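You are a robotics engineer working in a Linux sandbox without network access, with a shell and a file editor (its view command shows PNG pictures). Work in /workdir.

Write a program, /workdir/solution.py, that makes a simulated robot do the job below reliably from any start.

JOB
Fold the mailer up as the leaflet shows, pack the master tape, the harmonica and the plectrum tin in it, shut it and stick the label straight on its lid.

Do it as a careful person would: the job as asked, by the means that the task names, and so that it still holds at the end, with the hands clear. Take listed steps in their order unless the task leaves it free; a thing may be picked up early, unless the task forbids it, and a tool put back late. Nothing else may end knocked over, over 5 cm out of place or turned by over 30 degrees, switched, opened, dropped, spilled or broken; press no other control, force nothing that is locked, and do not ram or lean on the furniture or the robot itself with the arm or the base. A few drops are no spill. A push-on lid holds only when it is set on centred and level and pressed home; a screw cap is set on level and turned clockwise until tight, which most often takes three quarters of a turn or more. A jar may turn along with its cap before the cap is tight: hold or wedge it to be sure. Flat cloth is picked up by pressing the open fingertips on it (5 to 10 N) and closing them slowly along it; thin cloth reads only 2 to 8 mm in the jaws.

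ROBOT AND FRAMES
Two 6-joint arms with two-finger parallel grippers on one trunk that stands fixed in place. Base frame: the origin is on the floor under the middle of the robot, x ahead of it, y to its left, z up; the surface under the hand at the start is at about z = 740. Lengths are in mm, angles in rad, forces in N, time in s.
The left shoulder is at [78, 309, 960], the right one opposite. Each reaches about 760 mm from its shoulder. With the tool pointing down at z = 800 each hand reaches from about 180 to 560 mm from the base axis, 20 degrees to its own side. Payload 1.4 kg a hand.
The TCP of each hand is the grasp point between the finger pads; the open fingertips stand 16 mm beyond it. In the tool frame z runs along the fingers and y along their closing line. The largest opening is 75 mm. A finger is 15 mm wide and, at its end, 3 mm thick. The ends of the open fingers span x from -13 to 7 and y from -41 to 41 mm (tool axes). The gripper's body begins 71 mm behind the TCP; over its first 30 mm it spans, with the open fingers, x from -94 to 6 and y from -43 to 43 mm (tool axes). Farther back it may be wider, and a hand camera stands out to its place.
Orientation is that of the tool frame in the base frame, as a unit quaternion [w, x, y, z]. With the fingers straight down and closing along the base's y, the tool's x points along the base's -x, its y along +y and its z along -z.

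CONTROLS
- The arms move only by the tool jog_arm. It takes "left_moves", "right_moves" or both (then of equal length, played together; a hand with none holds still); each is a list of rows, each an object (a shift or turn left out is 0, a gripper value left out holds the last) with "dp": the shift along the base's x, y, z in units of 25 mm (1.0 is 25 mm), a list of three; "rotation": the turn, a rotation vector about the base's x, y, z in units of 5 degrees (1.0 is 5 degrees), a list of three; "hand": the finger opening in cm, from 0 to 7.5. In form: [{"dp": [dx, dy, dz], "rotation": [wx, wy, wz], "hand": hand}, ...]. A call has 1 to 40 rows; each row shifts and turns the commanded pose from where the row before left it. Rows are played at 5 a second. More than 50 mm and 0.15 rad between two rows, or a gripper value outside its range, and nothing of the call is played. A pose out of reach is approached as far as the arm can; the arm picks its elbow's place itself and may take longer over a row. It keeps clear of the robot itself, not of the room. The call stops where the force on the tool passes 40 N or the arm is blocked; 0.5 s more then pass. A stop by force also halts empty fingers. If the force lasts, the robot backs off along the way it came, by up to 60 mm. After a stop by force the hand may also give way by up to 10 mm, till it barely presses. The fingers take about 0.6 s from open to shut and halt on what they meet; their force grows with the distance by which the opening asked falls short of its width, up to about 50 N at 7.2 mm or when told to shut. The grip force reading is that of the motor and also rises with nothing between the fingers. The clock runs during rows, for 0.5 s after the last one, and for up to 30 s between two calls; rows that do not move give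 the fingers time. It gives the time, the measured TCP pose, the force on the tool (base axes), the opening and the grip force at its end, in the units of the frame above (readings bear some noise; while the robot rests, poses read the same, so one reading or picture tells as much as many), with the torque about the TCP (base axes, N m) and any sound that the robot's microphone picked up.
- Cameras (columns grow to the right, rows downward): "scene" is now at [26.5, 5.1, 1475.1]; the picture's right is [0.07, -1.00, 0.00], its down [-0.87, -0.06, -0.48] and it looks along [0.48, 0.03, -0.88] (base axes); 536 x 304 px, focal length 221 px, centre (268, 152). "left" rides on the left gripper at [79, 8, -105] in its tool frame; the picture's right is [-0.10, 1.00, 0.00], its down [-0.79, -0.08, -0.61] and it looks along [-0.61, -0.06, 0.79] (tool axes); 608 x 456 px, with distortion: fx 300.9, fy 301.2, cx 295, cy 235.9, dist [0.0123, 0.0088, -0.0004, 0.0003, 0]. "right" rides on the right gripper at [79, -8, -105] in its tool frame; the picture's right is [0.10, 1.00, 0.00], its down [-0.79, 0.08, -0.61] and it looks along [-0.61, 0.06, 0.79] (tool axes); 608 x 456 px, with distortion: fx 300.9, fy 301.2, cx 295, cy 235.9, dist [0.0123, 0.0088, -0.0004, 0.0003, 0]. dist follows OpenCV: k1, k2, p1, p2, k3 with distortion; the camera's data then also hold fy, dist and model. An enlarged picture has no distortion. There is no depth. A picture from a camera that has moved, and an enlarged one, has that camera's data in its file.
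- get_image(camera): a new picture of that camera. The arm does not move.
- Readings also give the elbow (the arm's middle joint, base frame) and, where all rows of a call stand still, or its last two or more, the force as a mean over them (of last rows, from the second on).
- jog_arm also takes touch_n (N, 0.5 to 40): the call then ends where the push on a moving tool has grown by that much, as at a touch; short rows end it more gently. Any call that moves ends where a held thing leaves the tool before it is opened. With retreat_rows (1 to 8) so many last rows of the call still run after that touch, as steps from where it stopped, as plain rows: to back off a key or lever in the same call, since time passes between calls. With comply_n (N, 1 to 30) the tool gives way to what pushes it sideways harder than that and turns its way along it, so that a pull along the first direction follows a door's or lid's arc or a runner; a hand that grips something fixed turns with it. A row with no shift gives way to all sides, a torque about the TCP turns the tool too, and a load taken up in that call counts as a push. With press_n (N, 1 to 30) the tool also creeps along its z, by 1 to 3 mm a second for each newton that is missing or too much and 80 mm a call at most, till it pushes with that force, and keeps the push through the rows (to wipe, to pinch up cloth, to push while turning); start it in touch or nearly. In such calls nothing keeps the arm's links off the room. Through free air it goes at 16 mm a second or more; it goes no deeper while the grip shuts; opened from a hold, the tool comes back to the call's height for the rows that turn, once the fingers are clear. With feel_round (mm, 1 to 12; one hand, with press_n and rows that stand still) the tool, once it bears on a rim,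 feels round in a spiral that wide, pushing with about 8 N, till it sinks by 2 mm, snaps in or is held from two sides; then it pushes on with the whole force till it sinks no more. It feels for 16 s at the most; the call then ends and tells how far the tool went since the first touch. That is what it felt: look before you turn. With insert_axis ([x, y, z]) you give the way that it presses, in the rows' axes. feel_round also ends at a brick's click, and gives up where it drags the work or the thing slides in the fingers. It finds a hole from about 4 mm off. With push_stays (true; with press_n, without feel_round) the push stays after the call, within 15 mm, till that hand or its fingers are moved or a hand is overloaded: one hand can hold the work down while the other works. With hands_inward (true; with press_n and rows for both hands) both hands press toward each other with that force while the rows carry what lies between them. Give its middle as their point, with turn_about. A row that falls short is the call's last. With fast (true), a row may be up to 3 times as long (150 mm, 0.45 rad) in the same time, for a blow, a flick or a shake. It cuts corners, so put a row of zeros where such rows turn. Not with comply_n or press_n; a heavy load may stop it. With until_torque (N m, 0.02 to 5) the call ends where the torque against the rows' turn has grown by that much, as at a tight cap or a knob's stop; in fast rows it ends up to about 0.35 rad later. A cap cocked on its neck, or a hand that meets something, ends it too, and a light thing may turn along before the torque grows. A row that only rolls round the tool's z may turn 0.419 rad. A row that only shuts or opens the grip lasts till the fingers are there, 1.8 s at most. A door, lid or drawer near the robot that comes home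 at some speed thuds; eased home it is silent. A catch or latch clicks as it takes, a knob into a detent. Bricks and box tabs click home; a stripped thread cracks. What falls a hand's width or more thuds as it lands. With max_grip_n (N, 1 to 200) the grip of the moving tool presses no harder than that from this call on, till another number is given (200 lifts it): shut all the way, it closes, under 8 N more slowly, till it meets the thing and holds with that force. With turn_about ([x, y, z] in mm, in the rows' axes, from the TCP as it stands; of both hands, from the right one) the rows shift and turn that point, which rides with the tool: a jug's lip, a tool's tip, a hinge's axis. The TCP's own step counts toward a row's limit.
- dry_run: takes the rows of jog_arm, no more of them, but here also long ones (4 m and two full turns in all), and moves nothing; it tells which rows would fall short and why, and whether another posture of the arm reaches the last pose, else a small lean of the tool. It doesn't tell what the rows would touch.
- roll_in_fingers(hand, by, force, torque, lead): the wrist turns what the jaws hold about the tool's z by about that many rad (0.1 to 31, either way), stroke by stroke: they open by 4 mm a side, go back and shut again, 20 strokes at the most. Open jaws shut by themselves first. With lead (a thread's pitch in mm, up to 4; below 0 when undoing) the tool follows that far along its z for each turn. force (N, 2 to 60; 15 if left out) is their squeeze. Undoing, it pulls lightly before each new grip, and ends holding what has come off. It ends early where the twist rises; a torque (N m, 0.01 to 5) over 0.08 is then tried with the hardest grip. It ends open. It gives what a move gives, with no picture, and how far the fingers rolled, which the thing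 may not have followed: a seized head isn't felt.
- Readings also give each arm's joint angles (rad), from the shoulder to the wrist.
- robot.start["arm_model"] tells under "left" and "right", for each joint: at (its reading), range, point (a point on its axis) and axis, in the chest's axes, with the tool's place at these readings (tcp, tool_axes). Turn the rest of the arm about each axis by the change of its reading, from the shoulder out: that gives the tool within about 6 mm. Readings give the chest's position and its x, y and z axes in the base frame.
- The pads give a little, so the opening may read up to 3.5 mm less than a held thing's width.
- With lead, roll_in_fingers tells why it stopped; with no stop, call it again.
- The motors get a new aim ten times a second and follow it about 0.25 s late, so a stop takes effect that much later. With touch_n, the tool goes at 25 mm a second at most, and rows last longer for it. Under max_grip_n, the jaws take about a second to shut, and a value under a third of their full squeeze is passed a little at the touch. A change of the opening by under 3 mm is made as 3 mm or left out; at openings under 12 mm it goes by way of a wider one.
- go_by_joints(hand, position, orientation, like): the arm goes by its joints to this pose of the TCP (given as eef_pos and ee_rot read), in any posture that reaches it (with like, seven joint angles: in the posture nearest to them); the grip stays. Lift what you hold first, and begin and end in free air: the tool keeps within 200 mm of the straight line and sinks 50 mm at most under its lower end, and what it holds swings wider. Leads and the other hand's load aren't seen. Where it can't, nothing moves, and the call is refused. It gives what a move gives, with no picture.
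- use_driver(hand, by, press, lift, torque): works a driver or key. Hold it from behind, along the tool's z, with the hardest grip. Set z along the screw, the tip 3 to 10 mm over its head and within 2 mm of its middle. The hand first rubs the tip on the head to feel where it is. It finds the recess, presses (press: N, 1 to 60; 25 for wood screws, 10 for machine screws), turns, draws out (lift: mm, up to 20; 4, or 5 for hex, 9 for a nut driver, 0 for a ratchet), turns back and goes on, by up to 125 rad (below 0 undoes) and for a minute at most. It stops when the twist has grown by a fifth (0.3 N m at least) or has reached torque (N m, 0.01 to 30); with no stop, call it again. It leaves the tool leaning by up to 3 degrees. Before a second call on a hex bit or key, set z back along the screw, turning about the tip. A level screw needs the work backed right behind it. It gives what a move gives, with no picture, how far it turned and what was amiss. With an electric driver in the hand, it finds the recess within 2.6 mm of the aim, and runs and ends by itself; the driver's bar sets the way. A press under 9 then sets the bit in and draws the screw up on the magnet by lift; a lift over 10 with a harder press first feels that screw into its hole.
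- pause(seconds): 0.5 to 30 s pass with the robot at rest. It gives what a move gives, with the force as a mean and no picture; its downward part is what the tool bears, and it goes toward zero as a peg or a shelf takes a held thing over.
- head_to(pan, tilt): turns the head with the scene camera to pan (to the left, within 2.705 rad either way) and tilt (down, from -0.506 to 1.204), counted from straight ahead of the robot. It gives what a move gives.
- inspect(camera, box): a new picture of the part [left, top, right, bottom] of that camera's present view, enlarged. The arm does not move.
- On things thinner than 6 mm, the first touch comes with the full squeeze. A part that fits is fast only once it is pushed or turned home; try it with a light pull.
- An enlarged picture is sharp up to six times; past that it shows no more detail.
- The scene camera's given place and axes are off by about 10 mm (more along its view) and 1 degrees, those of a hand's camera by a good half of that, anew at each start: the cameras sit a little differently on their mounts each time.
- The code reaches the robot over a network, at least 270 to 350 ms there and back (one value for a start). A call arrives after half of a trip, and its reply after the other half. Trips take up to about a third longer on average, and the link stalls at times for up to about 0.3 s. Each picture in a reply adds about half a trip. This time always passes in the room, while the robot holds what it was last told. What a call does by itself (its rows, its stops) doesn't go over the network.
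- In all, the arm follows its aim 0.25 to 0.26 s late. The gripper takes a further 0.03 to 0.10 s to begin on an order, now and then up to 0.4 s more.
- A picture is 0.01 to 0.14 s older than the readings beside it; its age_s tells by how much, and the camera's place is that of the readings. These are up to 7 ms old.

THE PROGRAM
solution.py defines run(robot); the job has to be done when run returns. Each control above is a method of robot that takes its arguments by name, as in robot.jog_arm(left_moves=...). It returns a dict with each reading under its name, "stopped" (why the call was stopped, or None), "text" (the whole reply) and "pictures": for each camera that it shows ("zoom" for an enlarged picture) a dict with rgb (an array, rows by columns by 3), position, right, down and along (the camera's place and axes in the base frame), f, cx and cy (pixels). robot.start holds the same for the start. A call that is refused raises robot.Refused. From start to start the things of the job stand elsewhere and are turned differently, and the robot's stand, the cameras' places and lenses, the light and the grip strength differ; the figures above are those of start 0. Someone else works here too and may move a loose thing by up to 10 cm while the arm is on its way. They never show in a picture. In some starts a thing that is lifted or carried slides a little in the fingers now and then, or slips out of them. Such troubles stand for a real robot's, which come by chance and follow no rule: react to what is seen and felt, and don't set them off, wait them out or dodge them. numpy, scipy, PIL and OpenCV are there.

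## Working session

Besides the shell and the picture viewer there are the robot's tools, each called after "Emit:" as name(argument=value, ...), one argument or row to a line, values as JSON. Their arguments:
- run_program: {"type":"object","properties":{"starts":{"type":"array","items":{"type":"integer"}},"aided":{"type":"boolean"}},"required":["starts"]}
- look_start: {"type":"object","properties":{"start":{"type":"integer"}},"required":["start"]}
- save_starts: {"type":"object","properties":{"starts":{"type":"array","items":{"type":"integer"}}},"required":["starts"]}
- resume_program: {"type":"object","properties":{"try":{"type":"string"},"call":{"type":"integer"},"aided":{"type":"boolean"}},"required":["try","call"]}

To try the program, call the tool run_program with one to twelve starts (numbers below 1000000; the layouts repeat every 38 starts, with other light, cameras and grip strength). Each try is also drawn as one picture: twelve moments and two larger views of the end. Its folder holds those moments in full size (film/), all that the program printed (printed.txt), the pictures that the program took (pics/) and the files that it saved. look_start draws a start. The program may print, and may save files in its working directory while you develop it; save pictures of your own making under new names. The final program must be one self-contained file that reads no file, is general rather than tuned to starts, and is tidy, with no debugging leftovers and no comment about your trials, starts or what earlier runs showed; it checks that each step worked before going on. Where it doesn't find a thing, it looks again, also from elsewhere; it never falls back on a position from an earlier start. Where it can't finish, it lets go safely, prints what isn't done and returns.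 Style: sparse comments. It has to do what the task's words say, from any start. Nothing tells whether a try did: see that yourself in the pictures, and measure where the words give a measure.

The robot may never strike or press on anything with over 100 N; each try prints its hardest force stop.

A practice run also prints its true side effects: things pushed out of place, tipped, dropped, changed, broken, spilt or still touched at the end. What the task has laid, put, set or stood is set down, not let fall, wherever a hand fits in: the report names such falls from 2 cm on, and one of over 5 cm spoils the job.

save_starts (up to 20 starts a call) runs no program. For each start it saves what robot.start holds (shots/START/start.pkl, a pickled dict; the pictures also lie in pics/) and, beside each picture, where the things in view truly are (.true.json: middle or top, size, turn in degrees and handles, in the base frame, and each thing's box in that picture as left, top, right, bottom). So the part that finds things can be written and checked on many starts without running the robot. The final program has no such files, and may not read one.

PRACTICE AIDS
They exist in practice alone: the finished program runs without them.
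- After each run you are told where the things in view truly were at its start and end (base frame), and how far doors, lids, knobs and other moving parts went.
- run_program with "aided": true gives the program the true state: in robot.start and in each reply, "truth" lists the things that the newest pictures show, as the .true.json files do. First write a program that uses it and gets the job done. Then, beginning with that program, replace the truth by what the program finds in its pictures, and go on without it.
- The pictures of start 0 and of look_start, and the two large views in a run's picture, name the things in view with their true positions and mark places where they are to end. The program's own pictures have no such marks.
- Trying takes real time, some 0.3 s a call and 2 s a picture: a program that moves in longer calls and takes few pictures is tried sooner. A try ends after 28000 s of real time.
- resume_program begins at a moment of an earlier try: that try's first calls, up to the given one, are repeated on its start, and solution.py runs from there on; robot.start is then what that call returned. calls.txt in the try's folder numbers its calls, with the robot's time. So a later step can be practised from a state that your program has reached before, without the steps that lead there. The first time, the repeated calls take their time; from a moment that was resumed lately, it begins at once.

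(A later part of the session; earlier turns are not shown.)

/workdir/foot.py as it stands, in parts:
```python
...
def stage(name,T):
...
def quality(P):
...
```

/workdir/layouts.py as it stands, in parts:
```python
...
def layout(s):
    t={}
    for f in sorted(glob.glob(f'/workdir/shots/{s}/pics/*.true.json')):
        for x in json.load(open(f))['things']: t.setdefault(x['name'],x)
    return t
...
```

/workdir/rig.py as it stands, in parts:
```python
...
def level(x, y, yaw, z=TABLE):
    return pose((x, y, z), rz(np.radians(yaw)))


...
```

```bash
cd /workdir && cat lid.py pack.py label.py foot.py dev2.py
```

```text
from task import *


def lid_frame(m):
    """At the lid's hinge: x to the right, y along the lid, z toward its inner side."""
    return m.T @ panel_poses(m.angles)['lid'] @ pose((0, 127.2, .5))


def leave_wall(rig, m, a):
    rig.move({a: astride(m, a, 14)}, push={a: 0 * UP}, speed=8)
    rig.grip(a, 34, 2)
    rig.move({a: pose(m.T[:3, :3] @ (0, -55, 90)) @ a.aim}, speed=20)


def lid_grasp(m, back=0):
    way = np.array([np.cos(np.radians(25)), -np.sin(np.radians(25)), 0])
    return placed(lid_frame(m), np.array([-55, 48, 0]) - back * way, tool_axes(way, (0, -1, 0)))


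def pinch_lid(rig, m):
    L = rig.left
    go(rig, m, L, lid_grasp(m, 95), 45)
    rig.move({L: lid_grasp(m)}, speed=15, rest=1)
    rig.grip(L, 0, 4)
    log('lid pinch', L.opening, rig.angles())


def fold_tuck(rig, m):
    L, R = rig.arms
    F = lid_frame(m) @ pose((0, 110, 0))

    def at(angle, r=52, behind=2):
        y, _, z = polar(angle, r, 0, behind)
        return tip_pose(apply(F, (25, y, z)), hand_axes(R, np.interp(angle, (0, 90), (45, 30)), np.interp(angle, (0, 45, 90, 130), (4, 4, 20, 45)), 20), (6, 0, 16))

    def push(angle, force):
        y, _, z = polar(angle + 90, force)
        return F[:3, :3] @ (0, y, z)
    go(rig, m, R, at(0, 90, 18), 0)
    rig.move({R: at(0, 52, 14)}, speed=15)
    steps = [(0, 0), (12, 3), (28, 5), (45, 5), (70, 4), (90, 4), (108, 4)]
    rig.move({R: [at(angle) for angle, _ in steps]}, push={R: [push(*s) for s in steps], L: [-push(*s) for s in steps]}, speed=9, rest=20)
    log('tuck', rig.angles())
    rig.move({R: [at(85), at(60), at(45), at(35, 80, 20)]}, push={R: [push(85, 1), 0 * UP], L: 0 * UP}, speed=15)
    m.angles['tuck'] = 61
    log('tuck', rig.angles())


def fold_wing(rig, m, a, give):
    """Fold a wing in; its crease gives forward by up to so many mm."""
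    way, other = -a.side, rig.arms[a is rig.left]

    def at(angle, r=44, behind=2, u=62):
        lean, twist, spin = (np.interp(angle, (0, 30, 60, 115, 154), v) for v in ((64, 64, 62, 62, 66), (14, 36, 34, 30, 34), (0, 0, -3, -17, -26)))
        x, _, z = polar(angle, r, 0, behind + max(0, twist - angle) * .4)
        F = lid_frame(m) @ pose((0, 0, give * np.interp(angle, (0, 25, 95, 125, 155), (0, .85, 1, .3, -.8))))
        return tip_pose(apply(F, ((72.3 + x) * way, u, z)), side_frame(m, a)[:3, :3] @ flap_axes(lean, twist, spin, way), (6, 0, 16))

    def push(angle, force):
        x, _, z = polar(angle + 82, force)
        return lid_frame(m)[:3, :3] @ (x * way, 0, z)
    go(rig, m, a, at(0, 95, 12, 80), 0)
    rig.move({a: [at(0, 80, 12, 70), at(0, 44, 8)]}, speed=15)
    steps = [(0, 0), (12, 1.5), (28, 2.5), (45, 3), (70, 3.5), (95, 3.5), (120, 3.5), (140, 3.5), (156, 3.5)]
    brace = other.push
    rig.move({a: [at(angle) for angle, _ in steps]}, push={a: [push(*s) for s in steps], other: [brace - .7 * push(*s) for s in steps]}, speed=8, rest=20)
    log('wing', rig.angles())
    rig.move({a: [at(120), at(95), at(70), at(30, 90, 0, 70)]}, push={a: [push(120, 1), 0 * UP], other: brace}, speed=15)
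    m.angles['wing' + a.hand[0].upper()] = 85
    log('wing', rig.angles())


def front_grasp(m, a, back=0):
    T = placed(crease(m.T, 0, -56.5, -90), polar(m.angles['front'], 46, -30 * a.side), flap_axes(3, 42, 0, a.side))
    return T @ pose((0, 0, -back))


def pinch_front(rig, m, a):
    go(rig, m, a, front_grasp(m, a, 55), 36)
    rig.move({a: front_grasp(m, a)}, speed=12, rest=1)
    rig.grip(a, 0, 3)
    rig.move({}, push={a: DOWN * 6}, rest=1)
    log('front pinch', a.opening, rig.angles())


def release(rig, a, opening, back):
    rig.move({}, push={a: 0 * UP}, grip={a: opening}, rest=2)
    rig.move({a: a.aim @ pose((0, 0, -back))}, speed=20)


def hold_wall_top(rig, m, a):
    """One fingertip presses on the side wall's top; the other, against its outer face, keeps it on the rim."""
    def at(x, z):
        return placed(side_frame(m, a), (x, 8 * a.side, z), flap_axes(50, 5, 0, -a.side), (1, -a.side * 4.5, 16))
    go(rig, m, a, at(25, 90), 9)
    rig.move({a: [at(10, 73), at(-5, 73)]}, speed=6, rest=1)
    rig.move({a: at(-5, 71)}, push={a: DOWN * 18}, rest=1)
    log('top', rig.angles())


def shut_lid(rig, m):
    """With the jaws over the lid's front edge, one finger brings the lid down and the other steers the tuck flap in."""
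    L = rig.left

    def point(angle, r, behind=0.):
        z, _, y = polar(angle, r, 0, behind)
        return np.array([0, -y, z])

    def jaws(tip, lean, y):
        return placed(m.T, tip + (5, 58, 72.5), rx(np.radians(lean)) @ ry(-.7) @ tool_axes(DOWN, (-1, 0, 0)), (5, y, 16))

    def on_tuck(lid, tuck, lean, r, on_flap, on_lid=0):
        return jaws(point(lid, 110) + point(lid + tuck, r, 2), lean, -24), m.T[:3, :3] @ (point(lid + tuck + 90, on_flap) + point(lid + 90, on_lid))

    def on_lid(lid, u, lean, force):
        return jaws(point(lid, u, 2), lean, 24), m.T[:3, :3] @ point(lid + 90, force)
    steps = [on_tuck(0, 38, 22, 35, 0), on_tuck(0, 61, 16, 33, 0), on_tuck(5, 72, 10, 33, .8), on_tuck(9, 86, 5, 33, 2), on_tuck(8, 97, 0, 33, 2.7), on_tuck(7, 106, 0, 35, 3),
             on_tuck(15, 109, 2, 40, 2.8, 1.5), on_tuck(22, 111, 4, 41, 2.8, 2.5), on_tuck(30, 112, 7, 41, 2.8, 2.8), on_tuck(38, 113, 10, 41, 2.8, 3), on_tuck(45, 114, 14, 40, 2.8, 3),
             on_tuck(52, 114, 17, 39, 2.8, 3), on_tuck(59, 114, 20, 37, 2.8, 3), on_tuck(66, 114, 24, 35, 2.8, 3), on_tuck(71, 114, 26, 33, 2.8, 3)]
    go(rig, m, L, pose(m.T[:3, :3] @ (-20, 0, 20)) @ steps[0][0], 48)
    rig.lead(L, steps, speed=8, spin=4)
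    steps = [on_lid(73, 76, 12, 3.5), on_lid(81, 82, 3, 4), on_lid(90, 88, -3, 6)]
    for T, push in steps:
        rig.move({L: T}, push={L: push}, speed=8, spin=4)
        log(apply(L.at, TIP) - apply(L.aim, TIP), rig.angles(), rig.truth['mailer front wall']['centre'])
    rig.move({}, push={L: DOWN * 9}, rest=15); log(rig.angles())
    m.angles['lid'] = 90
    let_go(rig, L, raised(L.aim, 70)); log(rig.angles())
from lid import *

CORNER = np.array([6, 0, 16.])


def grasp_of(thing):
    """The hand in the frame of a thing that it holds across its width."""
    lean = 15 if thing is HARMONICA else 35
    return tip_pose((0, 0, 1.5 - thing.size[2] / 2), ry(-np.radians(lean)) @ tool_axes(DOWN, (-1, 0, 0)), CORNER)


def facing(a, T):
    """The same block, turned so that its length points away from this arm's shoulder."""
    away = T[:3, 3] - (60, 300 * a.side, 0)
    return T if away[:2] @ T[:2, 0] > 0 else T @ level(0, 0, 180, 0)


def backed(T, by):
    return T @ pose((0, 0, -by))


def pick(rig, m, thing, T):
    R = rig.right
    T, grasp = facing(R, T), grasp_of(thing)
    for _ in range(3):
        go(rig, m, R, backed(T @ grasp, 75), 75, rest=1)
        seen, match, share = spot(rig.look('right'), thing, T[2, 3], T[:3, 3], 130)
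        seen = seen @ level(0, 0, 180 * (seen[:3, 0] @ T[:3, 0] < 0), 0)
        shift, T = gap(seen, T), seen
        log('item', thing.name, T[:3, 3], yaw_of(T), match, share, shift, rig.truth.get(thing.name, {}).get('centre'))
        if shift[0] < 15:
            break
    rig.move({R: [backed(T @ grasp, 45), backed(T @ grasp, 25)]}, grip={R: min(75, thing.size[1] + 26)}, speed=15, rest=1)
    rig.show(R, 'near item')
    rig.move({R: T @ grasp}, speed=8, rest=1)
    rig.show(R, 'at item')
    rig.grip(R, 0, 6, max_grip_n=25)
    log('grip', R.opening)
    R.load = apply(inv(grasp), filled(corners(thing)))
    rig.move({R: [raised(T @ grasp, z) for z in (12, 45)]}, speed=12, rest=1)


def put_in(rig, m, thing, height):
    R = rig.right
    place = level(0, 1, 90, 3 + height + thing.size[2] / 2)
    if thing is HARMONICA:
        place = level(0, 4, 180, 6 + height + thing.size[2] / 2) @ pose((0, 0, 0), rot((1, 0, 0), -15))

    def at(z):
        return raised(m.T @ place, z) @ grasp_of(thing)
    above = 88 - height
    go(rig, m, R, pose(-25 * m.T[:3, 1]) @ at(above + 10), rest=1)
    rig.look('right'); rig.zoom(m.points())
    rig.move({R: [at(above), at(25)]}, speed=12, rest=1)
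    rig.show(R, 'over')
    rig.move({R: at(-1)}, speed=6, rest=1)
    rig.show(R, 'down'); log(rig.truth.get(thing.name))
    R.load = R.load[:0]
    rig.grip(R, thing.size[1] + 9, max_grip_n=200)
    rig.move({R: [at(20), at(above), pose(-25 * m.T[:3, 1]) @ at(above + 10)]}, speed=14)
from pack import *


def bent(angle):
    """The label's near end, turned up about the feeder's lip."""
    return pose((0, -15, 0), rx(-np.radians(angle))) @ pose((0, 15, 0))


def label_grasp(slant, flip):
    """The hand in the frame of the label's near end."""
    return tip_pose((0, -30, 0), rz(np.radians(slant)) @ tool_axes((0, 1, 0), (flip, 0, 0)))


def label_place(box):
    return box @ level(21, -1, 0, 71)


def take_label(rig, m, T, grasp, pitch):
    L = rig.left

    def at(y, z):
        return T @ pose((0, y, z)) @ bent(pitch) @ grasp
    go(rig, m, L, at(-35, -2), 40, rest=1)
    rig.move({L: [at(-15, -2), at(2, -2)]}, speed=7, rest=1)
    rig.move({L: at(0, 0)}, grip={L: 0}, rest=4)
    rig.move({L: [at(0, 12), at(8, 36), at(8, 75), at(-20, 100)]}, speed=7)
    L.load = apply(inv(grasp) @ bent(8), filled(corners(LABEL)))


def lay_label(rig, m, grasp, pitch):
    L, R = rig.arms
    touch = 75 * np.sin(np.radians(pitch + 7))

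    def at(y, z):
        return label_place(m.T) @ pose((0, y, z)) @ bent(pitch) @ grasp
    ahead = 75 - 75 * np.cos(np.radians(pitch + 7))
    go(rig, m, L, at(ahead, touch + 20), rest=1)
    for _ in range(2):
        view = rig.zoom(apply(label_place(m.T), block((-70, 70), (-70, 70), (0, 60))), 0)
        held = L.at @ inv(grasp)
        T, share = fit_block(view, LABEL, lambda x: held @ level(*x[:3], 0) @ bent(8 + x[3]), (8, 4, 6, 2))
        slip = inv(held) @ T
        log('held label', slip[:3, 3], yaw_of(slip), share, T[:3, 3], yaw_of(T), rig.truth['label'])
        grasp = inv(level(*slip[:2, 3], yaw_of(slip), 0)) @ grasp
        rig.move({L: at(ahead, touch + 20)}, speed=8, rest=1)
    rig.move({L: [at(ahead, touch), at(ahead * .55, touch * .65), at(2, 13)]}, speed=5, rest=1); rig.watch('low')
    rest = tip_pose(apply(label_place(m.T), (3, 30, 0)), hand_axes(R, 35, 0, 70))
    go(rig, m, R, raised(rest, 45), 0)
    hold(rig, R, rest, 6); rig.watch('press')
    L.load = L.load[:0]
    rig.move({L: at(2, 16)}, grip={L: 12}, rest=3)
    rig.move({L: [at(-12, 11), at(-35, 9), at(-55, 35)]}, speed=6); rig.watch('back')
    stand_by(rig, m, L)
    let_go(rig, R, raised(rest, 40))


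def press_label(rig, m):
    R = rig.right

    def at(y, z=0):
        return tip_pose(apply(label_place(m.T), (0, y, z)), m.T[:3, :3] @ rz(np.pi / 2) @ hand_axes(R, 0, 15))
    go(rig, m, R, at(30, 40), 28)
    for y in (30, 0, -30):
        hold(rig, R, at(y), 8)
        rig.move({}, rest=4, push={R: R.push}); rig.watch('dab')
        let_go(rig, R, at(y, 14))
    rig.move({R: at(-30, 50)})
from fake import *
import task, lid, label
from label import *
lid.log=label.log=task.log=lambda *a:0
import rig as _r; _r.log=lambda *a:0
class Rec(Fake):
    quiet=True
    def __init__(s,m):
        super().__init__(m); s.clicks=0; s.P=[]; s.zoom=s.look=s.show=s.watch=lambda *a,**k:0
    def travel(s,a,T,obs,opening=None,**k):
        if opening is not None: a.opening=opening
        a.aim=T; s.P.append({b.hand:(b.aim,b.opening,b.push) for b in s.arms})
    def lead(s,a,steps,**k):
        for T,p in steps: s.move({a:T},push={a:p})
    def move(s,goals,speed=30,spin=7,grip=None,push=None,rest=0,**o):
        grip,push=grip or {},push or {}
        goals={a:[g] if isinstance(g,np.ndarray) else list(g) for a,g in goals.items()}
        for a in(*grip,*push): goals.setdefault(a,[a.aim])
        for i in range(max(map(len,goals.values()))):
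            for a,g in goals.items():
                a.aim=g[min(i,len(g)-1)]; F=np.reshape(push.get(a,a.push),(-1,3)); a.push=F[min(i,len(F)-1)]
                if a in grip: a.opening=grip[a][i] if np.ndim(grip[a]) else grip[a]
            s.P.append({b.hand:(b.aim,b.opening,b.push) for b in s.arms})
FULL={k+s:90 for k in ('outer','top','inner','fear','bear') for s in 'LR'}
def stage(name,T):
    m=Mailer(T); g=Rec(m); L,R=g.arms
    if name=='back': fold_back_wall(g,m)
    if name=='front': m.angles=dict(back=83); fold_front_wall(g,m)
    if name=='carry': m.angles=dict(back=70,front=86); carry(g,m,[T])
    if name=='right':
        m.angles=dict(back=70,front=86); hold_floor(g,m,L); fold_ear(g,m,R,-1); fold_ear(g,m,R,1); m.angles.update(back=62,front=78)
        straighten_back(g,m,R); straighten_front(g,m,R); roll_side_wall(g,m,R); latch_side_wall(g,m,R)
    if name=='left':
        m.angles=dict(back=87,front=87,**{k:v for k,v in FULL.items() if k[-1]=='R'}); R.aim=astride(m,R,8)
        fold_ear(g,m,L,-1); fold_ear(g,m,L,1); roll_side_wall(g,m,L); latch_side_wall(g,m,L); leave_wall(g,m,L); leave_wall(g,m,R)
    if name=='lid':
        m.angles=dict(back=88,front=88,**FULL); pinch_lid(g,m); fold_tuck(g,m); fold_wing(g,m,R,0); pinch_front(g,m,R); release(g,L,45,95); fold_wing(g,m,L,13); release(g,R,36,55); stand_by(g,m)
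        hold_wall_top(g,m,R); shut_lid(g,m)
    return g.P
def quality(P):
    mg,body,hands=99,99,99
    for p in P:
        pts=[]
        for h,(T,o,F) in p.items():
            a=FArm(h); q,k=ik(h,T); u=q+a.yielding(q,F); mg=min(mg,np.degrees(k),np.degrees(np.minimum(u-Q_LOW,Q_HIGH-u).min()))
            body=min(body,(apply(chain(h,u)[2],hand_points(round(o)))[:,::2]-(150,855)).max(1).min()); pts.append(arm_points(h,q,o))
        hands=min(hands,cKDTree(pts[0]).query(pts[1],distance_upper_bound=99)[0].min())
    return mg,body,hands
NOM=dict(back=(408,51,179),front=(408,51,179),right=(430,-3,-91),left=(433,-93,-92),lid=(433,-93,-92))
if __name__=='__main__':
    for n,(x,y,w) in [*NOM.items(),('carry',(408,51,179)),('carry',(430,-3,-91))]:
        print(n,(x,y,w),np.round(quality(stage(n,level(x,y,w)))))
        for k,ds in enumerate(((-80,-40,40,80),(-140,-70,70,140),(-30,-15,15,30))):
            print('    ','xyw'[k],*[f"{d:+d}:{tuple(int(v) for v in quality(stage(n,level(*(np.array((x,y,w))+np.eye(3)[k]*d)))))}" for d in ds])
import pickle, os, time
import rig as R_
from rig import *
np.set_printoptions(precision=1, suppress=True, linewidth=200)
def log(*a):
    with open('log.txt', 'a') as f: print(*[round(float(x),2) if isinstance(x,(float,np.floating)) else x for x in a], file=f)
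R_.log=log
SHORT={'mailer front wall':'front','mailer back wall':'back','mailer lid':'lid','mailer tuck flap':'tuck'}
for s_,n_ in (('left','L'),('right','R')):
    for a_,b_ in (('outer wall','outer'),('wall top','top'),('inner wall','inner'),('front ear','fear'),('back ear','bear'),('lid wing','wing')): SHORT[f'mailer {s_} {a_}']=b_+n_
class DevRig(Rig):
    def __init__(self, robot):
        self.n=0; self.rec=[]; self.truth={t['name']:t for t in robot.start.get('truth',[])}; self.views=[]
        super().__init__(robot)
    def call(self,name,**k):
        r=super().call(name,**k); self.n+=1
        for t in r.get('truth',[]): self.truth[t['name']]=dict(t,n=self.n)
        if r.get('stopped'): log('STOPPED',self.n,r['stopped'])
        if name=='jog_arm':
            for l in r['text'].split('\n'):
                if not l.startswith(('stops so far','stopped in','truth','time','left_','right_','chest','head','left joints','right joints')): log('  TEXT',self.n,l[:200])
        return r
    def look(self,*a,**k):
        v=super().look(*a,**k)
        self.views.append(dict(n=self.n,cam=a[0],T=v.T.copy(),f=v.f,c=v.c,k=v.k,rgb=v.rgb,hidden=v.hidden,wood=v.wood,truth=dict(self.truth),arms=[(x.at,x.opening,x.q) for x in self.arms]))
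        return v
    def play(self,*a,**k):
        try: super().play(*a,**k)
        finally: self.note()
    def note(self):
        import check
        A=[check.arm_balls(x.hand,x.at,x.opening) for x in self.arms]; d=check.ball_gap(A[0][0],A[1][0]); mg=[np.degrees(min((x.q-Q_LOW).min(),(Q_HIGH-x.q).min())) for x in self.arms]
        if d<30 or min(mg)<4: log('  TIGHT',self.n,'hands',round(d),'joint margins',np.array(mg))
        self.rec.append(dict(n=self.n,t=self.reply['time'],arms=[dict(q=x.q,lag=x.lag,at=x.at,aim=x.aim,felt=x.felt,push=x.push,way=x.way,cmd=x.command) for x in self.arms],reply={a:b for a,b in self.reply.items() if a not in('pictures','truth')}))
    def show(self,a,tag=''):
        log(tag,self.n,a.hand[0],'tip',apply(a.at,TIP),'err',apply(a.at,TIP)-apply(a.aim,TIP),'lag',np.degrees(a.lag),'F',a.felt,'open',a.opening)
    def angles(self):
        return ' '.join(f"{SHORT[n]}={t['now']}" for n, t in sorted(self.truth.items()) if 'now' in t and n in SHORT and t.get('n',0)>=self.n-1 and abs(t['now'])>.15)
    def dump(self):
        pickle.dump(self.rec,open('rec.pkl','wb')); pickle.dump(self.views,open('views.pkl','wb'))
    def checkpoint(self,tag,**extra):
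        d={k:v for k,v in self.__dict__.items() if k not in('robot','rec','views')}
        pickle.dump((d,extra),open(f'cp_{tag}.pkl','wb')); log('CHECKPOINT',tag,'call',self.n,'t',self.reply['time'])
    @classmethod
    def restore(cls,robot,run,tag):
        import glob
        d,extra=pickle.load(open(sorted(glob.glob(f'/workdir/runs/{run}*/cp_{tag}.pkl'))[-1],'rb'))
        self=cls.__new__(cls); self.__dict__.update(d); self.robot=robot; self.rec=[]; self.views=[]
        if 'things' not in d: self.things=np.vstack([apply(level(482,326,-97),filled(block((-59,59),(-60,60),(0,75)),12)),apply(level(469,-356,80),filled(block((-70,70),(-150,150),(0,20)),15))])
        if 'woods' not in d: self.woods={'scene':np.array([.48,.04,4.84]),'right':np.array([.31,.05,5.1]),'left':np.array([.31,.05,5.1])}
        for a in self.arms: a.lost=True
        return self,extra
def load_view(d):
    v=View(dict(rgb=d['rgb'],position=d['T'][:3,3],right=d['T'][:3,0],down=d['T'][:3,1],along=d['T'][:3,2],f=d['f'][0],fy=d['f'][1],cx=d['c'][0]+.5,cy=d['c'][1]+.5,dist=d['k']))
    v.hidden=d['hidden']; v.wood=d.get('wood'); return v

def tool_at(box,point,z,x,tip=TIP):
    R=box[:3,:3]@tool_axes(z,x)
    return pose(apply(box,point)-R@np.array(tip,float),R)
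```

```bash
cd /workdir && cat fake.py start21.py layouts.py lg.sh mont.py t6.py; cat solution.py; cat check.py | head -80
```

```text
"""Run production moves offline and report clearances."""
from check import *
import task, arm
from scipy.spatial.distance import cdist
class FArm:
    def __init__(s,h): s.hand,s.side=h,SIDE[h]; s.push=np.zeros(3); s.lost=False; s.load=np.zeros((0,3)); s.opening=s.grip=0; s.aim=task.tip_pose((270,270*s.side,930),task.hand_axes(s,10,0,50))
    at=property(lambda s:s.aim)
    yielding=Arm.yielding
    def margin(s,T): return ik(s.hand,T)[1]
class Fake(Rig):
    def __init__(s,m,skip=()): s.left,s.right=s.arms=[FArm(h) for h in HANDS]; s.m=m; s.skip=skip; s.states=[]; s.n=0; s.things=np.zeros((0,3))
    def angles(s): return ''
    def grip(s,a,o,*r,**k): s.move({},grip={a:o})
    def move(s,goals,speed=30,spin=7,grip=None,push=None,rest=0,**o):
        import inspect
        grip,push=grip or {},push or {}
        goals={a:[g] if isinstance(g,np.ndarray) else list(g) for a,g in goals.items()}
        for a in(*grip,*push): goals.setdefault(a,[a.aim])
        for a in grip:
            if not np.ndim(grip[a]): a.opening=a.grip=grip[a]
        W={}
        def worst(k,v,info=''):
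            if v<W.get(k,(1e9,))[0]: W[k]=(v,info)
        for i in range(max(map(len,goals.values()))):
            A={a:a.aim for a in goals}; O={a:a.opening for a in goals}
            for t in(.34,.67,1):
                for a,g in goals.items():
                    a.aim=between(A[a],g[min(i,len(g)-1)],t); F=np.reshape(push.get(a,a.push),(-1,3)); a.push=F[min(i,len(F)-1)]
                    if np.ndim(grip.get(a,0)): a.opening=a.grip=O[a]+t*(grip[a][i]-O[a])
                B=[arm_balls(a.hand,a.aim,a.opening) for a in s.arms]
                d=ball_gap(B[0][0],B[1][0])
                if d<W.get('hands',(35,))[0]:
                    P,Q=B[0][0][::3],B[1][0][::3]; D=cdist(P[:,:3],Q[:,:3])-P[:,3:]-Q[:,3]; u,v=np.unravel_index(D.argmin(),D.shape)
                    W['hands']=(d,f'wp{i} L{apply(inv(s.left.aim),P[u,:3]).round()} R{apply(inv(s.right.aim),Q[v,:3]).round()}')
                for a,(b,mg,n) in zip(s.arms,B):
                    if a not in goals: continue
                    q=ik(a.hand,a.aim)[0]; u=q+a.yielding(q,a.push); mm=np.minimum(u-Q_LOW,Q_HIGH-u)
                    if min(mg,mm.min())<.1: worst(a.hand[0]+'joint',np.degrees(min(mg,mm.min())),f'wp{i} j{mm.argmin()}')
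                    c=apply(chain(a.hand,u)[2],np.vstack(hand_parts(a.opening))); body=np.maximum(c[:,0]-150,c[:,2]-855).min()
                    if body<20: worst(a.hand[0]+'body',body,f'wp{i}')
                    loc=apply(inv(a.aim),b[:,:3])[:,2]; tb=(b[loc<-45,2]-b[loc<-45,3]).min()-740
                    if tb<25: worst(a.hand[0]+'table',tb,f'wp{i}')
                    for k,v in panel_gaps(b[loc<-6],s.m.T,s.m.angles).items():
                        if v<8 and k not in s.skip and panel_poses(s.m.angles)[k][2,2]<.99: worst(a.hand[0]+k,v,f'wp{i}')
        s.n+=1; s.states.append((s.m.T,dict(s.m.angles),{a.hand:(a.aim,a.opening) for a in s.arms}))
        f=[x for x in inspect.stack()[1:5] if x.function not in('swing','travel','go')][0]
        if W: print(s.n-1,f.function,f.lineno,'; '.join(f'{k} {v:.0f} {i}' for k,(v,i) in W.items()))
    def draw(s,*ks): cv2.imwrite('view/a.png',np.vstack([render(*s.states[k]) for k in ks]))
task.log=lambda *a:None
import rig as _r; _r.log=print
from dev2 import *
def begin(robot):
    g,e=DevRig.restore(robot,'008','cal'); g2,_=DevRig.restore(robot,'009','cal')
    for a,b in zip(g.arms,g2.arms):
        a.model,a.fingers=b.model,b.fingers; a.aim=a.at; a.lost=False
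    return g,e['box']
from dev2 import *
import json,glob
def layout(s):
    t={}
    for f in sorted(glob.glob(f'/workdir/shots/{s}/pics/*.true.json')):
        for x in json.load(open(f))['things']: t.setdefault(x['name'],x)
    return t
def rect(t):
    a,b=t['size'][0]/2,t['size'][1]/2
    return apply(level(*t['centre'][:2],t['yaw']),[(a,b,0),(-a,b,0),(-a,-b,0),(a,-b,0)])
if __name__=='__main__':
    tiles=[]
    for s in range(38):
        t=layout(s); st=pickle.load(open(f'shots/{s}/start.pkl','rb')); v=View(st['pictures']['scene'])
        k=5.5; Y,X=np.meshgrid(700-k*np.arange(236),1000-k*np.arange(180))
        uv=v.project(np.stack([X,Y,0*X+740],-1)).astype('f4')
        im=cv2.remap(v.rgb,uv[...,0],uv[...,1],cv2.INTER_LINEAR)
        px=lambda p:np.round(np.c_[(700-p[:,1])/k,(1000-p[:,0])/k]).astype(np.int32)
        for n in('label feeder','purple post tray'):
            if n in t: cv2.polylines(im,[px(rect(t[n]))],True,(255,255,0))
        for n,P in panel_poses({}).items():
            cv2.polylines(im,[px(apply(level(390,0,-90)@P,[(x,y,0) for x,y in PANELS[n][3]]))],True,(255,0,0))
        cv2.putText(im,f"{s} {t['mailer']['yaw']:.0f}" if 'mailer' in t else str(s),(2,14),0,.5,(255,255,255),1)
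        tiles.append(im)
    tiles+=[tiles[0]*0]*2
    cv2.imwrite('view/a.png',np.vstack([np.hstack(tiles[i:i+8]) for i in range(0,40,8)])[...,::-1])
#!/bin/bash
d=$(ls -d runs/${1}* | tail -1); echo $d; grep -v ^travel $d/log.txt | sed -E 's/ (fear|bear|outer|top|inner)[LR]=[-0-9.]+//g'
import sys,pickle
from PIL import Image, ImageDraw
def montage(ims,cols,w,out,labels=None):
    h=max(int(w*i.height/i.width) for i in ims)
    M=Image.new('RGB',(cols*w,h*((len(ims)+cols-1)//cols)))
    for k,i in enumerate(ims):
        j=i.resize((w,int(w*i.height/i.width)),Image.LANCZOS)
        if labels: ImageDraw.Draw(j).text((3,3),str(labels[k]),fill='yellow')
        M.paste(j,((k%cols)*w,(k//cols)*h))
    M.save(out)
if __name__=='__main__':
    import glob
    d=sorted(glob.glob(f'runs/{sys.argv[1]}*'))[-1]
    fs=sorted(f for f in glob.glob(d+'/pics/*.png') if '/000_' not in f)
    cols=int(sys.argv[2]); w=int(sys.argv[3])
    if len(sys.argv)>4:
        sel=eval(f'list(range({len(fs)}))[{sys.argv[4]}]') if ':' in sys.argv[4] else [int(x) for x in sys.argv[4].split(',')]
    else: sel=list(range(len(fs)))
    montage([Image.open(fs[i]) for i in sel],cols,w,'view/a.png',[f'{i} '+fs[i].split('/')[-1][:-4] for i in sel]); print(d,len(fs))
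from opt import *
from layouts import layout
def grasp(th,ph,flip):
    R=rx(-np.radians(th))@rz(np.radians(ph))@tool_axes((0,1,0),(flip,0,0))
    return tip_pose((0,-31,3),R)
def ok(T,o=30):
    q,mg=ik('left',T); p=arm_points('left',q,o); h=apply(T,hand_points(o))
    return min(np.degrees(mg),(p[:,2].min()-740)/2,(h[:,::2]-BODY).max(1).min()/2)
C=[(th,ph,f) for th in range(25,66,5) for ph in range(-60,46,10) for f in (1,-1)]
C=[c for c in C if ok(level(430,-90,-90)@level(22,2,0,71)@grasp(*c))>6]
for s in range(38):
    t=layout(s)['label']; T=level(*t['centre'][:2],t['yaw'],815)
    good=[(c,round(min(ok(T@grasp(*c)),ok(T@pose((0,-35,0))@grasp(*c))))) for c in C]
    good=[g for g in good if g[1]>6]; good.sort(key=lambda g:g[0][0]+abs(g[0][1])/5)
    print(s,t['centre'][:2],t['yaw'],good[:2],[g for g in good if g[0][1]==0][:1])
import sys
sys.path.insert(0,'/workdir')
from dev2 import *
import task, lid, pack, label
from label import *
task.log=lid.log=pack.log=label.log=log
def run(robot):
    g,e=DevRig.restore(robot,'054','shut'); L,R=g.arms; m=e['m']
    try:
        def watch(tag):
            g.zoom(m.points(),0); t=g.truth['label']; g.show(L,tag); log('   ',t['centre'],t['yaw'],t['tilt'],t['foot_top_z'],g.truth['mailer lid']['centre'],g.angles())
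        g.watch=watch
        go(g,m,L,park_pose(L),75,rest=1)
        v=g.zoom(apply(level(460,330,0),block((-100,100),(-90,90),(0,80))),0)
        T,a,b=spot(v,LABEL,815,(440,330),100); T=T if T[0,1]>0 else T@level(0,0,180,0)
        G=label_grasp(-30,1)
        take_label(g,m,T,G,27); lay_label(g,m,G,27); press_label(g,m); stand_by(g,m); watch('end')
        rest=tip_pose(apply(m.T,(-55,0,71)),hand_axes(L,36,0,90)); go(g,m,L,raised(rest,40),0); hold(g,L,rest,9)
        for y in (-30,30):
            p=tip_pose(apply(label_place(m.T),(0,y,0)),hand_axes(R,30,0,70)); go(g,m,R,raised(p,40),0); hold(g,R,p,2.5)
            g.move({R:pose((0,-20,0))@p},push={R:(0,-1.5,-2.5)},speed=5,rest=2); g.show(R,'drag'); let_go(g,R,pose((0,-20,40))@p); watch('probe')
    except Failed as e: log(e)
    finally: g.dump()
"""Offline clearance checks for motion design."""
from dev2 import *
from scipy.spatial import cKDTree, ConvexHull
from functools import lru_cache
def surface(p,step=5):
    h=ConvexHull(p); out=[]
    for t in h.simplices:
        a,b,c=p[t]; n=int(max(np.linalg.norm(a-b),np.linalg.norm(a-c),np.linalg.norm(b-c))/step)+1
        out+=[a+(b-a)*i/n+(c-a)*j/n for i in range(n+1) for j in range(n+1-i)]
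    out=np.array(out); _,i=np.unique(np.round(out/(step*.6)),axis=0,return_index=True)
    return np.vstack([out[i],p])
@lru_cache(None)
def hand_cloud(o): return np.vstack([surface(p) for p in hand_parts(o)])
def capsule(a,b,r):
    n=int(np.linalg.norm(b-a)/10)+2
    return np.c_[np.linspace(a,b,n),[r]*n]
def arm_balls(hand,T,opening):
    q,m=ik(hand,T); P,_,_=chain(hand,q); c=apply(T,hand_cloud(int(opening)))
    wrist=apply(T,(-44,0,-140))
    return np.vstack([np.c_[c,np.zeros(len(c))],capsule(P[1],P[2],45),capsule(P[2],P[3],42),capsule(P[3],P[4],38),capsule(P[4],wrist,33)]),m,len(c)
def ball_gap(A,B):
    best=1e9
    for r in np.unique(B[:,3]):
        d,_=cKDTree(B[B[:,3]==r,:3]).query(A[:,:3]); best=min(best,(d-r-A[:,3]).min())
    return best
SD={}
for n,(_,_,_,o) in PANELS.items():
    im=np.zeros((1200,1200),np.uint8); cv2.fillPoly(im,[np.round((np.array(o)+600)).astype(np.int32)],1)
    SD[n]=cv2.distanceTransform(1-im,cv2.DIST_L2,5)
def panel_gaps(balls,box,angles):
    out={}
    for n,P in panel_poses(angles).items():
        p=apply(inv(box@P),balls[:,:3]); i=np.clip(np.round(p[:,:2]+600).astype(int),0,1199)
        out[n]=(np.hypot(SD[n][i[:,1],i[:,0]],p[:,2])-1.5-balls[:,3]).min()
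    return out
def report(box,angles,poses,tag='',tipzone=22,near=15):
    """poses: {hand:(T,opening)}"""
    s=tag; B={}
    for h,(T,o) in poses.items():
        b,m,n=arm_balls(h,T,o); B[h]=b
        far=np.r_[apply(inv(T),b[:n,:3])[:,2]<16-tipzone,np.ones(len(b)-n,bool)]
        g=panel_gaps(b[far],box,angles)
        q=ik(h,T)[0]; j=np.argmin(np.minimum(q-Q_LOW,Q_HIGH-q))
        body=b[apply(inv(T),b[:,:3])[:,2]<-45]
        s+=f' | {h[0]} m{np.degrees(m):.0f}(j{j}) tab{(body[:,2]-body[:,3]).min()-740:.0f} '+' '.join(f'{k}:{v:.0f}' for k,v in g.items() if v<near and (angles.get(k,0) or k[1:4]=='ear' or k[:3] in('lid','win','tuc','inn')))
    if len(B)==2: s+=f' | hands {ball_gap(B["left"],B["right"]):.0f}'
    return s
def render(box,angles,poses,k=1.):
    ims=[]
    for V in (np.array([[1,0,0],[0,-1,0],[0,0,1.]]),np.array([[1,0,0],[0,0,-1],[0,-1,0.]]),np.array([[0,1,0],[0,0,-1],[1,0,0.]])):
        im=np.full((420,520,3),255,np.uint8); items=[]
        c=np.array([260,250 if V[2,2] else 380])
        for n,P in panel_poses(angles).items():
            items.append((apply(P,[(x,y,0) for x,y in PANELS[n][3]])@V.T,(150,150,0),False))
        for h,(T,o) in poses.items():
            for p in hand_parts(o): items.append((apply(inv(box)@T,p)@V.T,(0,0,200) if h=='right' else (200,0,0),True))
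            P=apply(inv(box),chain(h,ik(h,T)[0])[0])@V.T
            cv2.polylines(im,[(P[:,:2]*k+c).astype(np.int32)],False,(170,170,170),3)
        for p,col,hull in items:
            uv=(p[:,:2]*k+c).astype(np.int32)
            cv2.polylines(im,[cv2.convexHull(uv) if hull else uv],True,col,1,cv2.LINE_AA)
        ims.append(im)
    return np.hstack(ims)
```

```bash
cd /workdir && sed -i "s/, rig.truth\['mailer front wall'\]\['centre'\])/)/" lid.py && python3 foot.py 2>&1 | tail -14 && python3 layouts.py && python3 -c "
from layouts import *
t=layout(3)
for k,v in t.items():
    if not k.startswith('mailer '): print(k,v)
"
```

```text
     y -140:(-3, 73, 60) -70:(13, 73, 60) +70:(19, 73, 60) +140:(18, 73, 60)
     w -30:(-44, 54, 60) -15:(-10, 56, 60) +15:(20, 15, 60) +30:(6, -27, 60)
lid (433, -93, -92) [-6. 99. 66.]
     x -80:(17, 48, 66) -40:(9, 87, 66) +40:(-22, 99, 66) +80:(-40, 99, 66)
     y -140:(-34, 99, 66) -70:(-13, 99, 66) +70:(-7, 99, 66) +140:(-12, 99, 66)
     w -30:(-60, 40, 62) -15:(-11, 80, 66) +15:(-14, 82, 66) +30:(-56, 42, 66)
carry (408, 51, 179) [21. 54. 31.]
     x -80:(20, 0, 53) -40:(20, 26, 37) +40:(20, 86, 49) +80:(7, 99, 75)
     y -140:(20, 53, 99) -70:(20, 53, 95) +70:(-8, 46, 3) +140:(-39, 27, 2)
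     w -30:(-14, 81, 33) -15:(9, 67, 20) +15:(20, 44, 54) +30:(20, 42, 81)
carry (430, -3, -91) [21. 99. 99.]
     x -80:(20, 84, 99) -40:(20, 99, 99) +40:(20, 99, 99) +80:(20, 99, 99)
     y -140:(20, 99, 99) -70:(20, 99, 99) +70:(20, 99, 99) +140:(20, 99, 91)
     w -30:(20, 95, 99) -15:(20, 99, 99) +15:(20, 99, 99) +30:(20, 99, 99)
mailer {'name': 'mailer', 'centre': [357.0, 145.0, 741.0], 'size': [166.0, 113.0, 3.0], 'yaw': -119.0, 'tilt': 0, 'foot_top_z': [740.0, 743.0], 'box': [161, 12, 351, 192]}
master tape {'name': 'master tape', 'centre': [324.0, -187.0, 752.0], 'size': [80.0, 58.0, 16.0], 'yaw': -171.0, 'tilt': 0, 'foot_top_z': [744.0, 760.0], 'box': [-27, 122, -13, 143]}
harmonica {'name': 'harmonica', 'centre': [335.0, -283.0, 753.0], 'size': [100.0, 27.0, 18.0], 'yaw': -178.0, 'tilt': 0, 'foot_top_z': [744.0, 762.0]}
plectrum tin {'name': 'plectrum tin', 'centre': [344.0, -369.0, 752.0], 'size': [60.0, 46.0, 16.0], 'yaw': -168.0, 'tilt': 0, 'foot_top_z': [744.0, 760.0]}
label {'name': 'label', 'centre': [421.0, 443.0, 815.0], 'size': [64.0, 90.0, 0.0], 'yaw': -91.0, 'tilt': 0, 'foot_top_z': [814.0, 816.0], 'box': [524, 140, 618, 233]}
```

View /workdir/view/a.png

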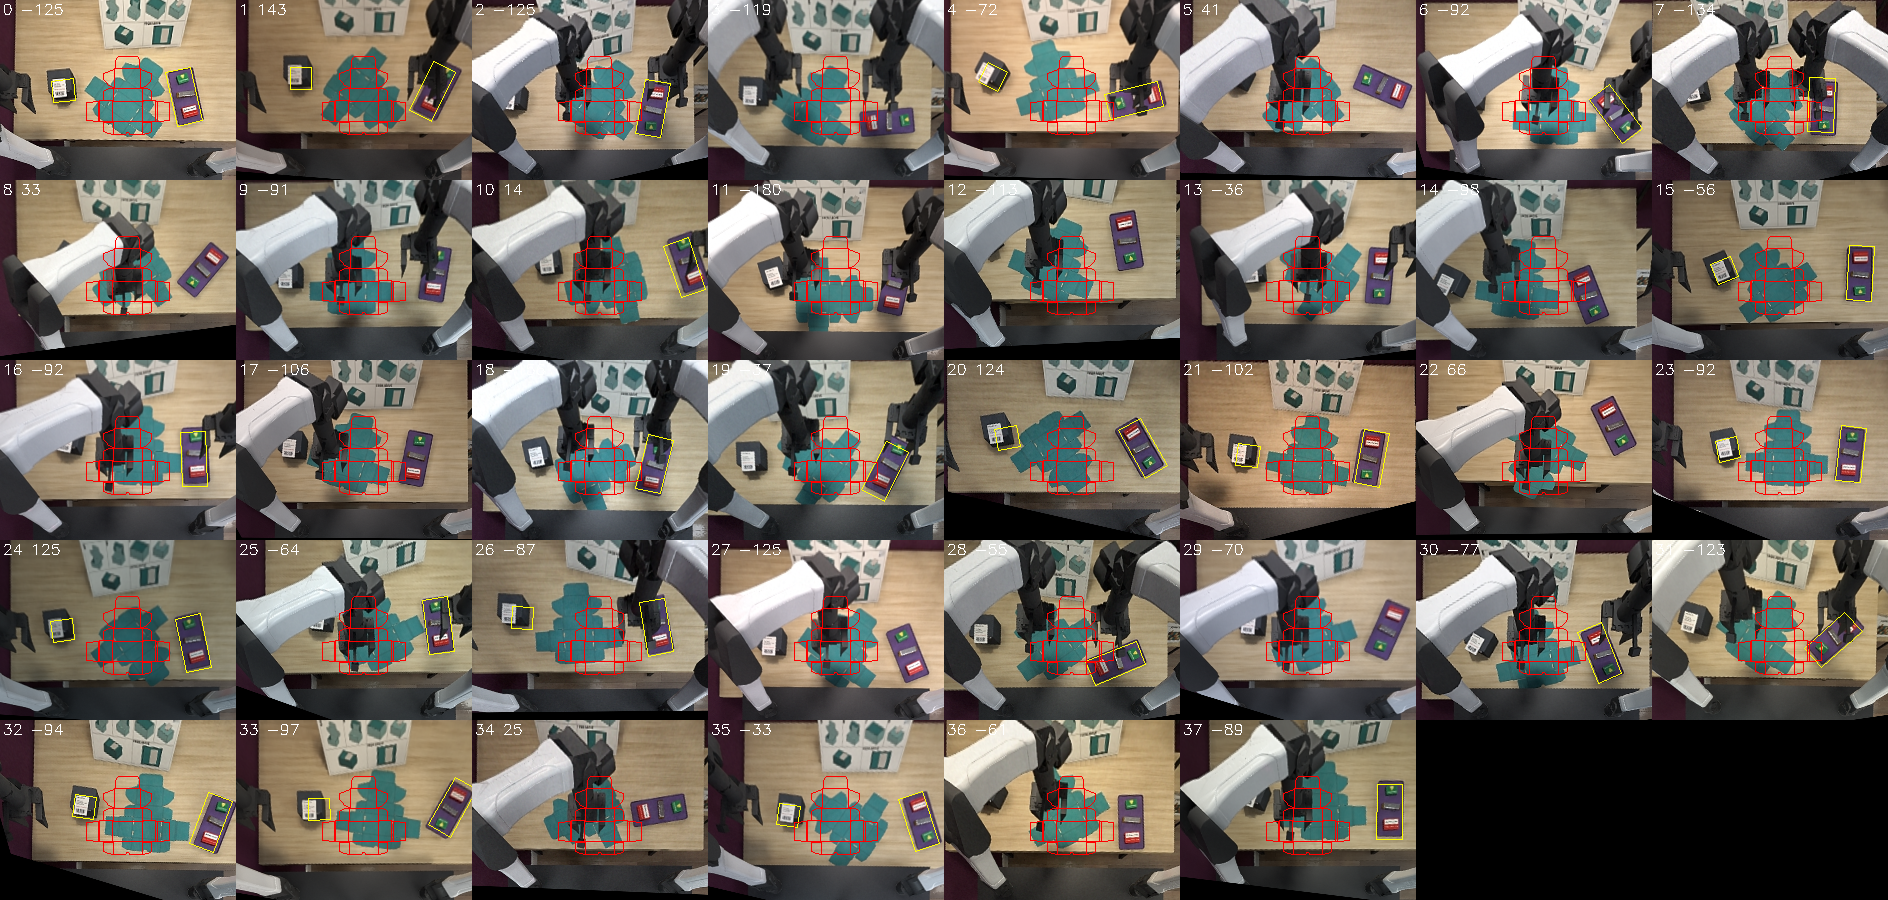

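```bash
cd /workdir && ls -d runs/05[5-9]* | head -60; cat c2.py; python3 - <<'E'
from foot import *
import inspect
class R2(Rec):
    pass
import foot
P=stage('lid',level(433,-93,-92))
for i,p in enumerate(P):
    q=quality([p])
    if q[0]<8:
        print(i,np.round(q),[(h,np.degrees(ik(h,T)[0]).round(),T[:3,3].round()) for h,(T,o,F) in p.items() if ik(h,T)[1]<.2])
print(len(P),np.degrees(Q_LOW),np.degrees(Q_HIGH))
E
```

```text
runs/055_start14
runs/055_start21
runs/055_start28
runs/055_start3
runs/055_start33
runs/055_start8
runs/056_start21
runs/057_start21
runs/058_start21
runs/058_start3
runs/058_start8
runs/059_start21
import pickle,glob,time
from dev2 import *
from see import *
from mont import *
ims=[]
def drawb(v,T,th,img):
    c=v.project(apply(T,corners(th))); cv2.polylines(img,[cv2.convexHull(c.astype('f4')).round().astype('i4')],True,(0,255,255),1)
for s in (21,3,8,14,28,33):
    V=pickle.load(open(f'runs/055_start{s}/views.pkl','rb')); W={}
    vs=[load_view(d) for d in V]; t=V[-1]['truth']
    for v,d in zip(vs,V): v.wood=W.setdefault(d['cam'],v.wood_tint())
    print(s,{k:np.round(w*100) for k,w in W.items()})
    for k,ths in((0,(TRAY,LABEL)),(1,(TAPE,HARMONICA,TIN,TRAY)),(2,(LABEL,)),(3,(TAPE,)),(4,(HARMONICA,)),(5,(TIN,)),(6,(LABEL,))):
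        v=vs[k]; img=v.rgb.copy(); o=''
        for th in ths:
            q=t['purple post tray' if th is TRAY else th.name]; t0=time.time()
            T,a,b=spot(v,th,748 if th is TRAY else q['centre'][2],np.array(q['centre'])+(30,-40,0),350 if k==0 else 150); drawb(v,T,th,img)
            o+=f" | {th.name[:4]} {T[:2,3]-q['centre'][:2]} {wrap(yaw_of(T)-q['yaw'],180):.0f} m{a:.2f} s{b:.2f}"
        print('  ',k,o)
        if s in(21,33) and k in(1,2,4,6):
            pal=np.array([(200,160,110),(140,140,140),(0,160,160),(0,200,0),(120,60,200),(100,0,60),(255,0,0),(255,255,0),(120,60,0),(0,0,0),(255,255,255)],'u1')
            ims+=[Image.fromarray(img),Image.fromarray(pal[v.colours])]
montage(ims,4,450,'view/a.png')
3 [-6. 99. 99.] [('right', array([ 7., 60., 14., 94., 46., -6.]), array([ 520., -131., 1024.]))]
85 [-148.  -88.    2.  -88.    2. -118.] [173. 118. 175.  88. 178. 118.]
```

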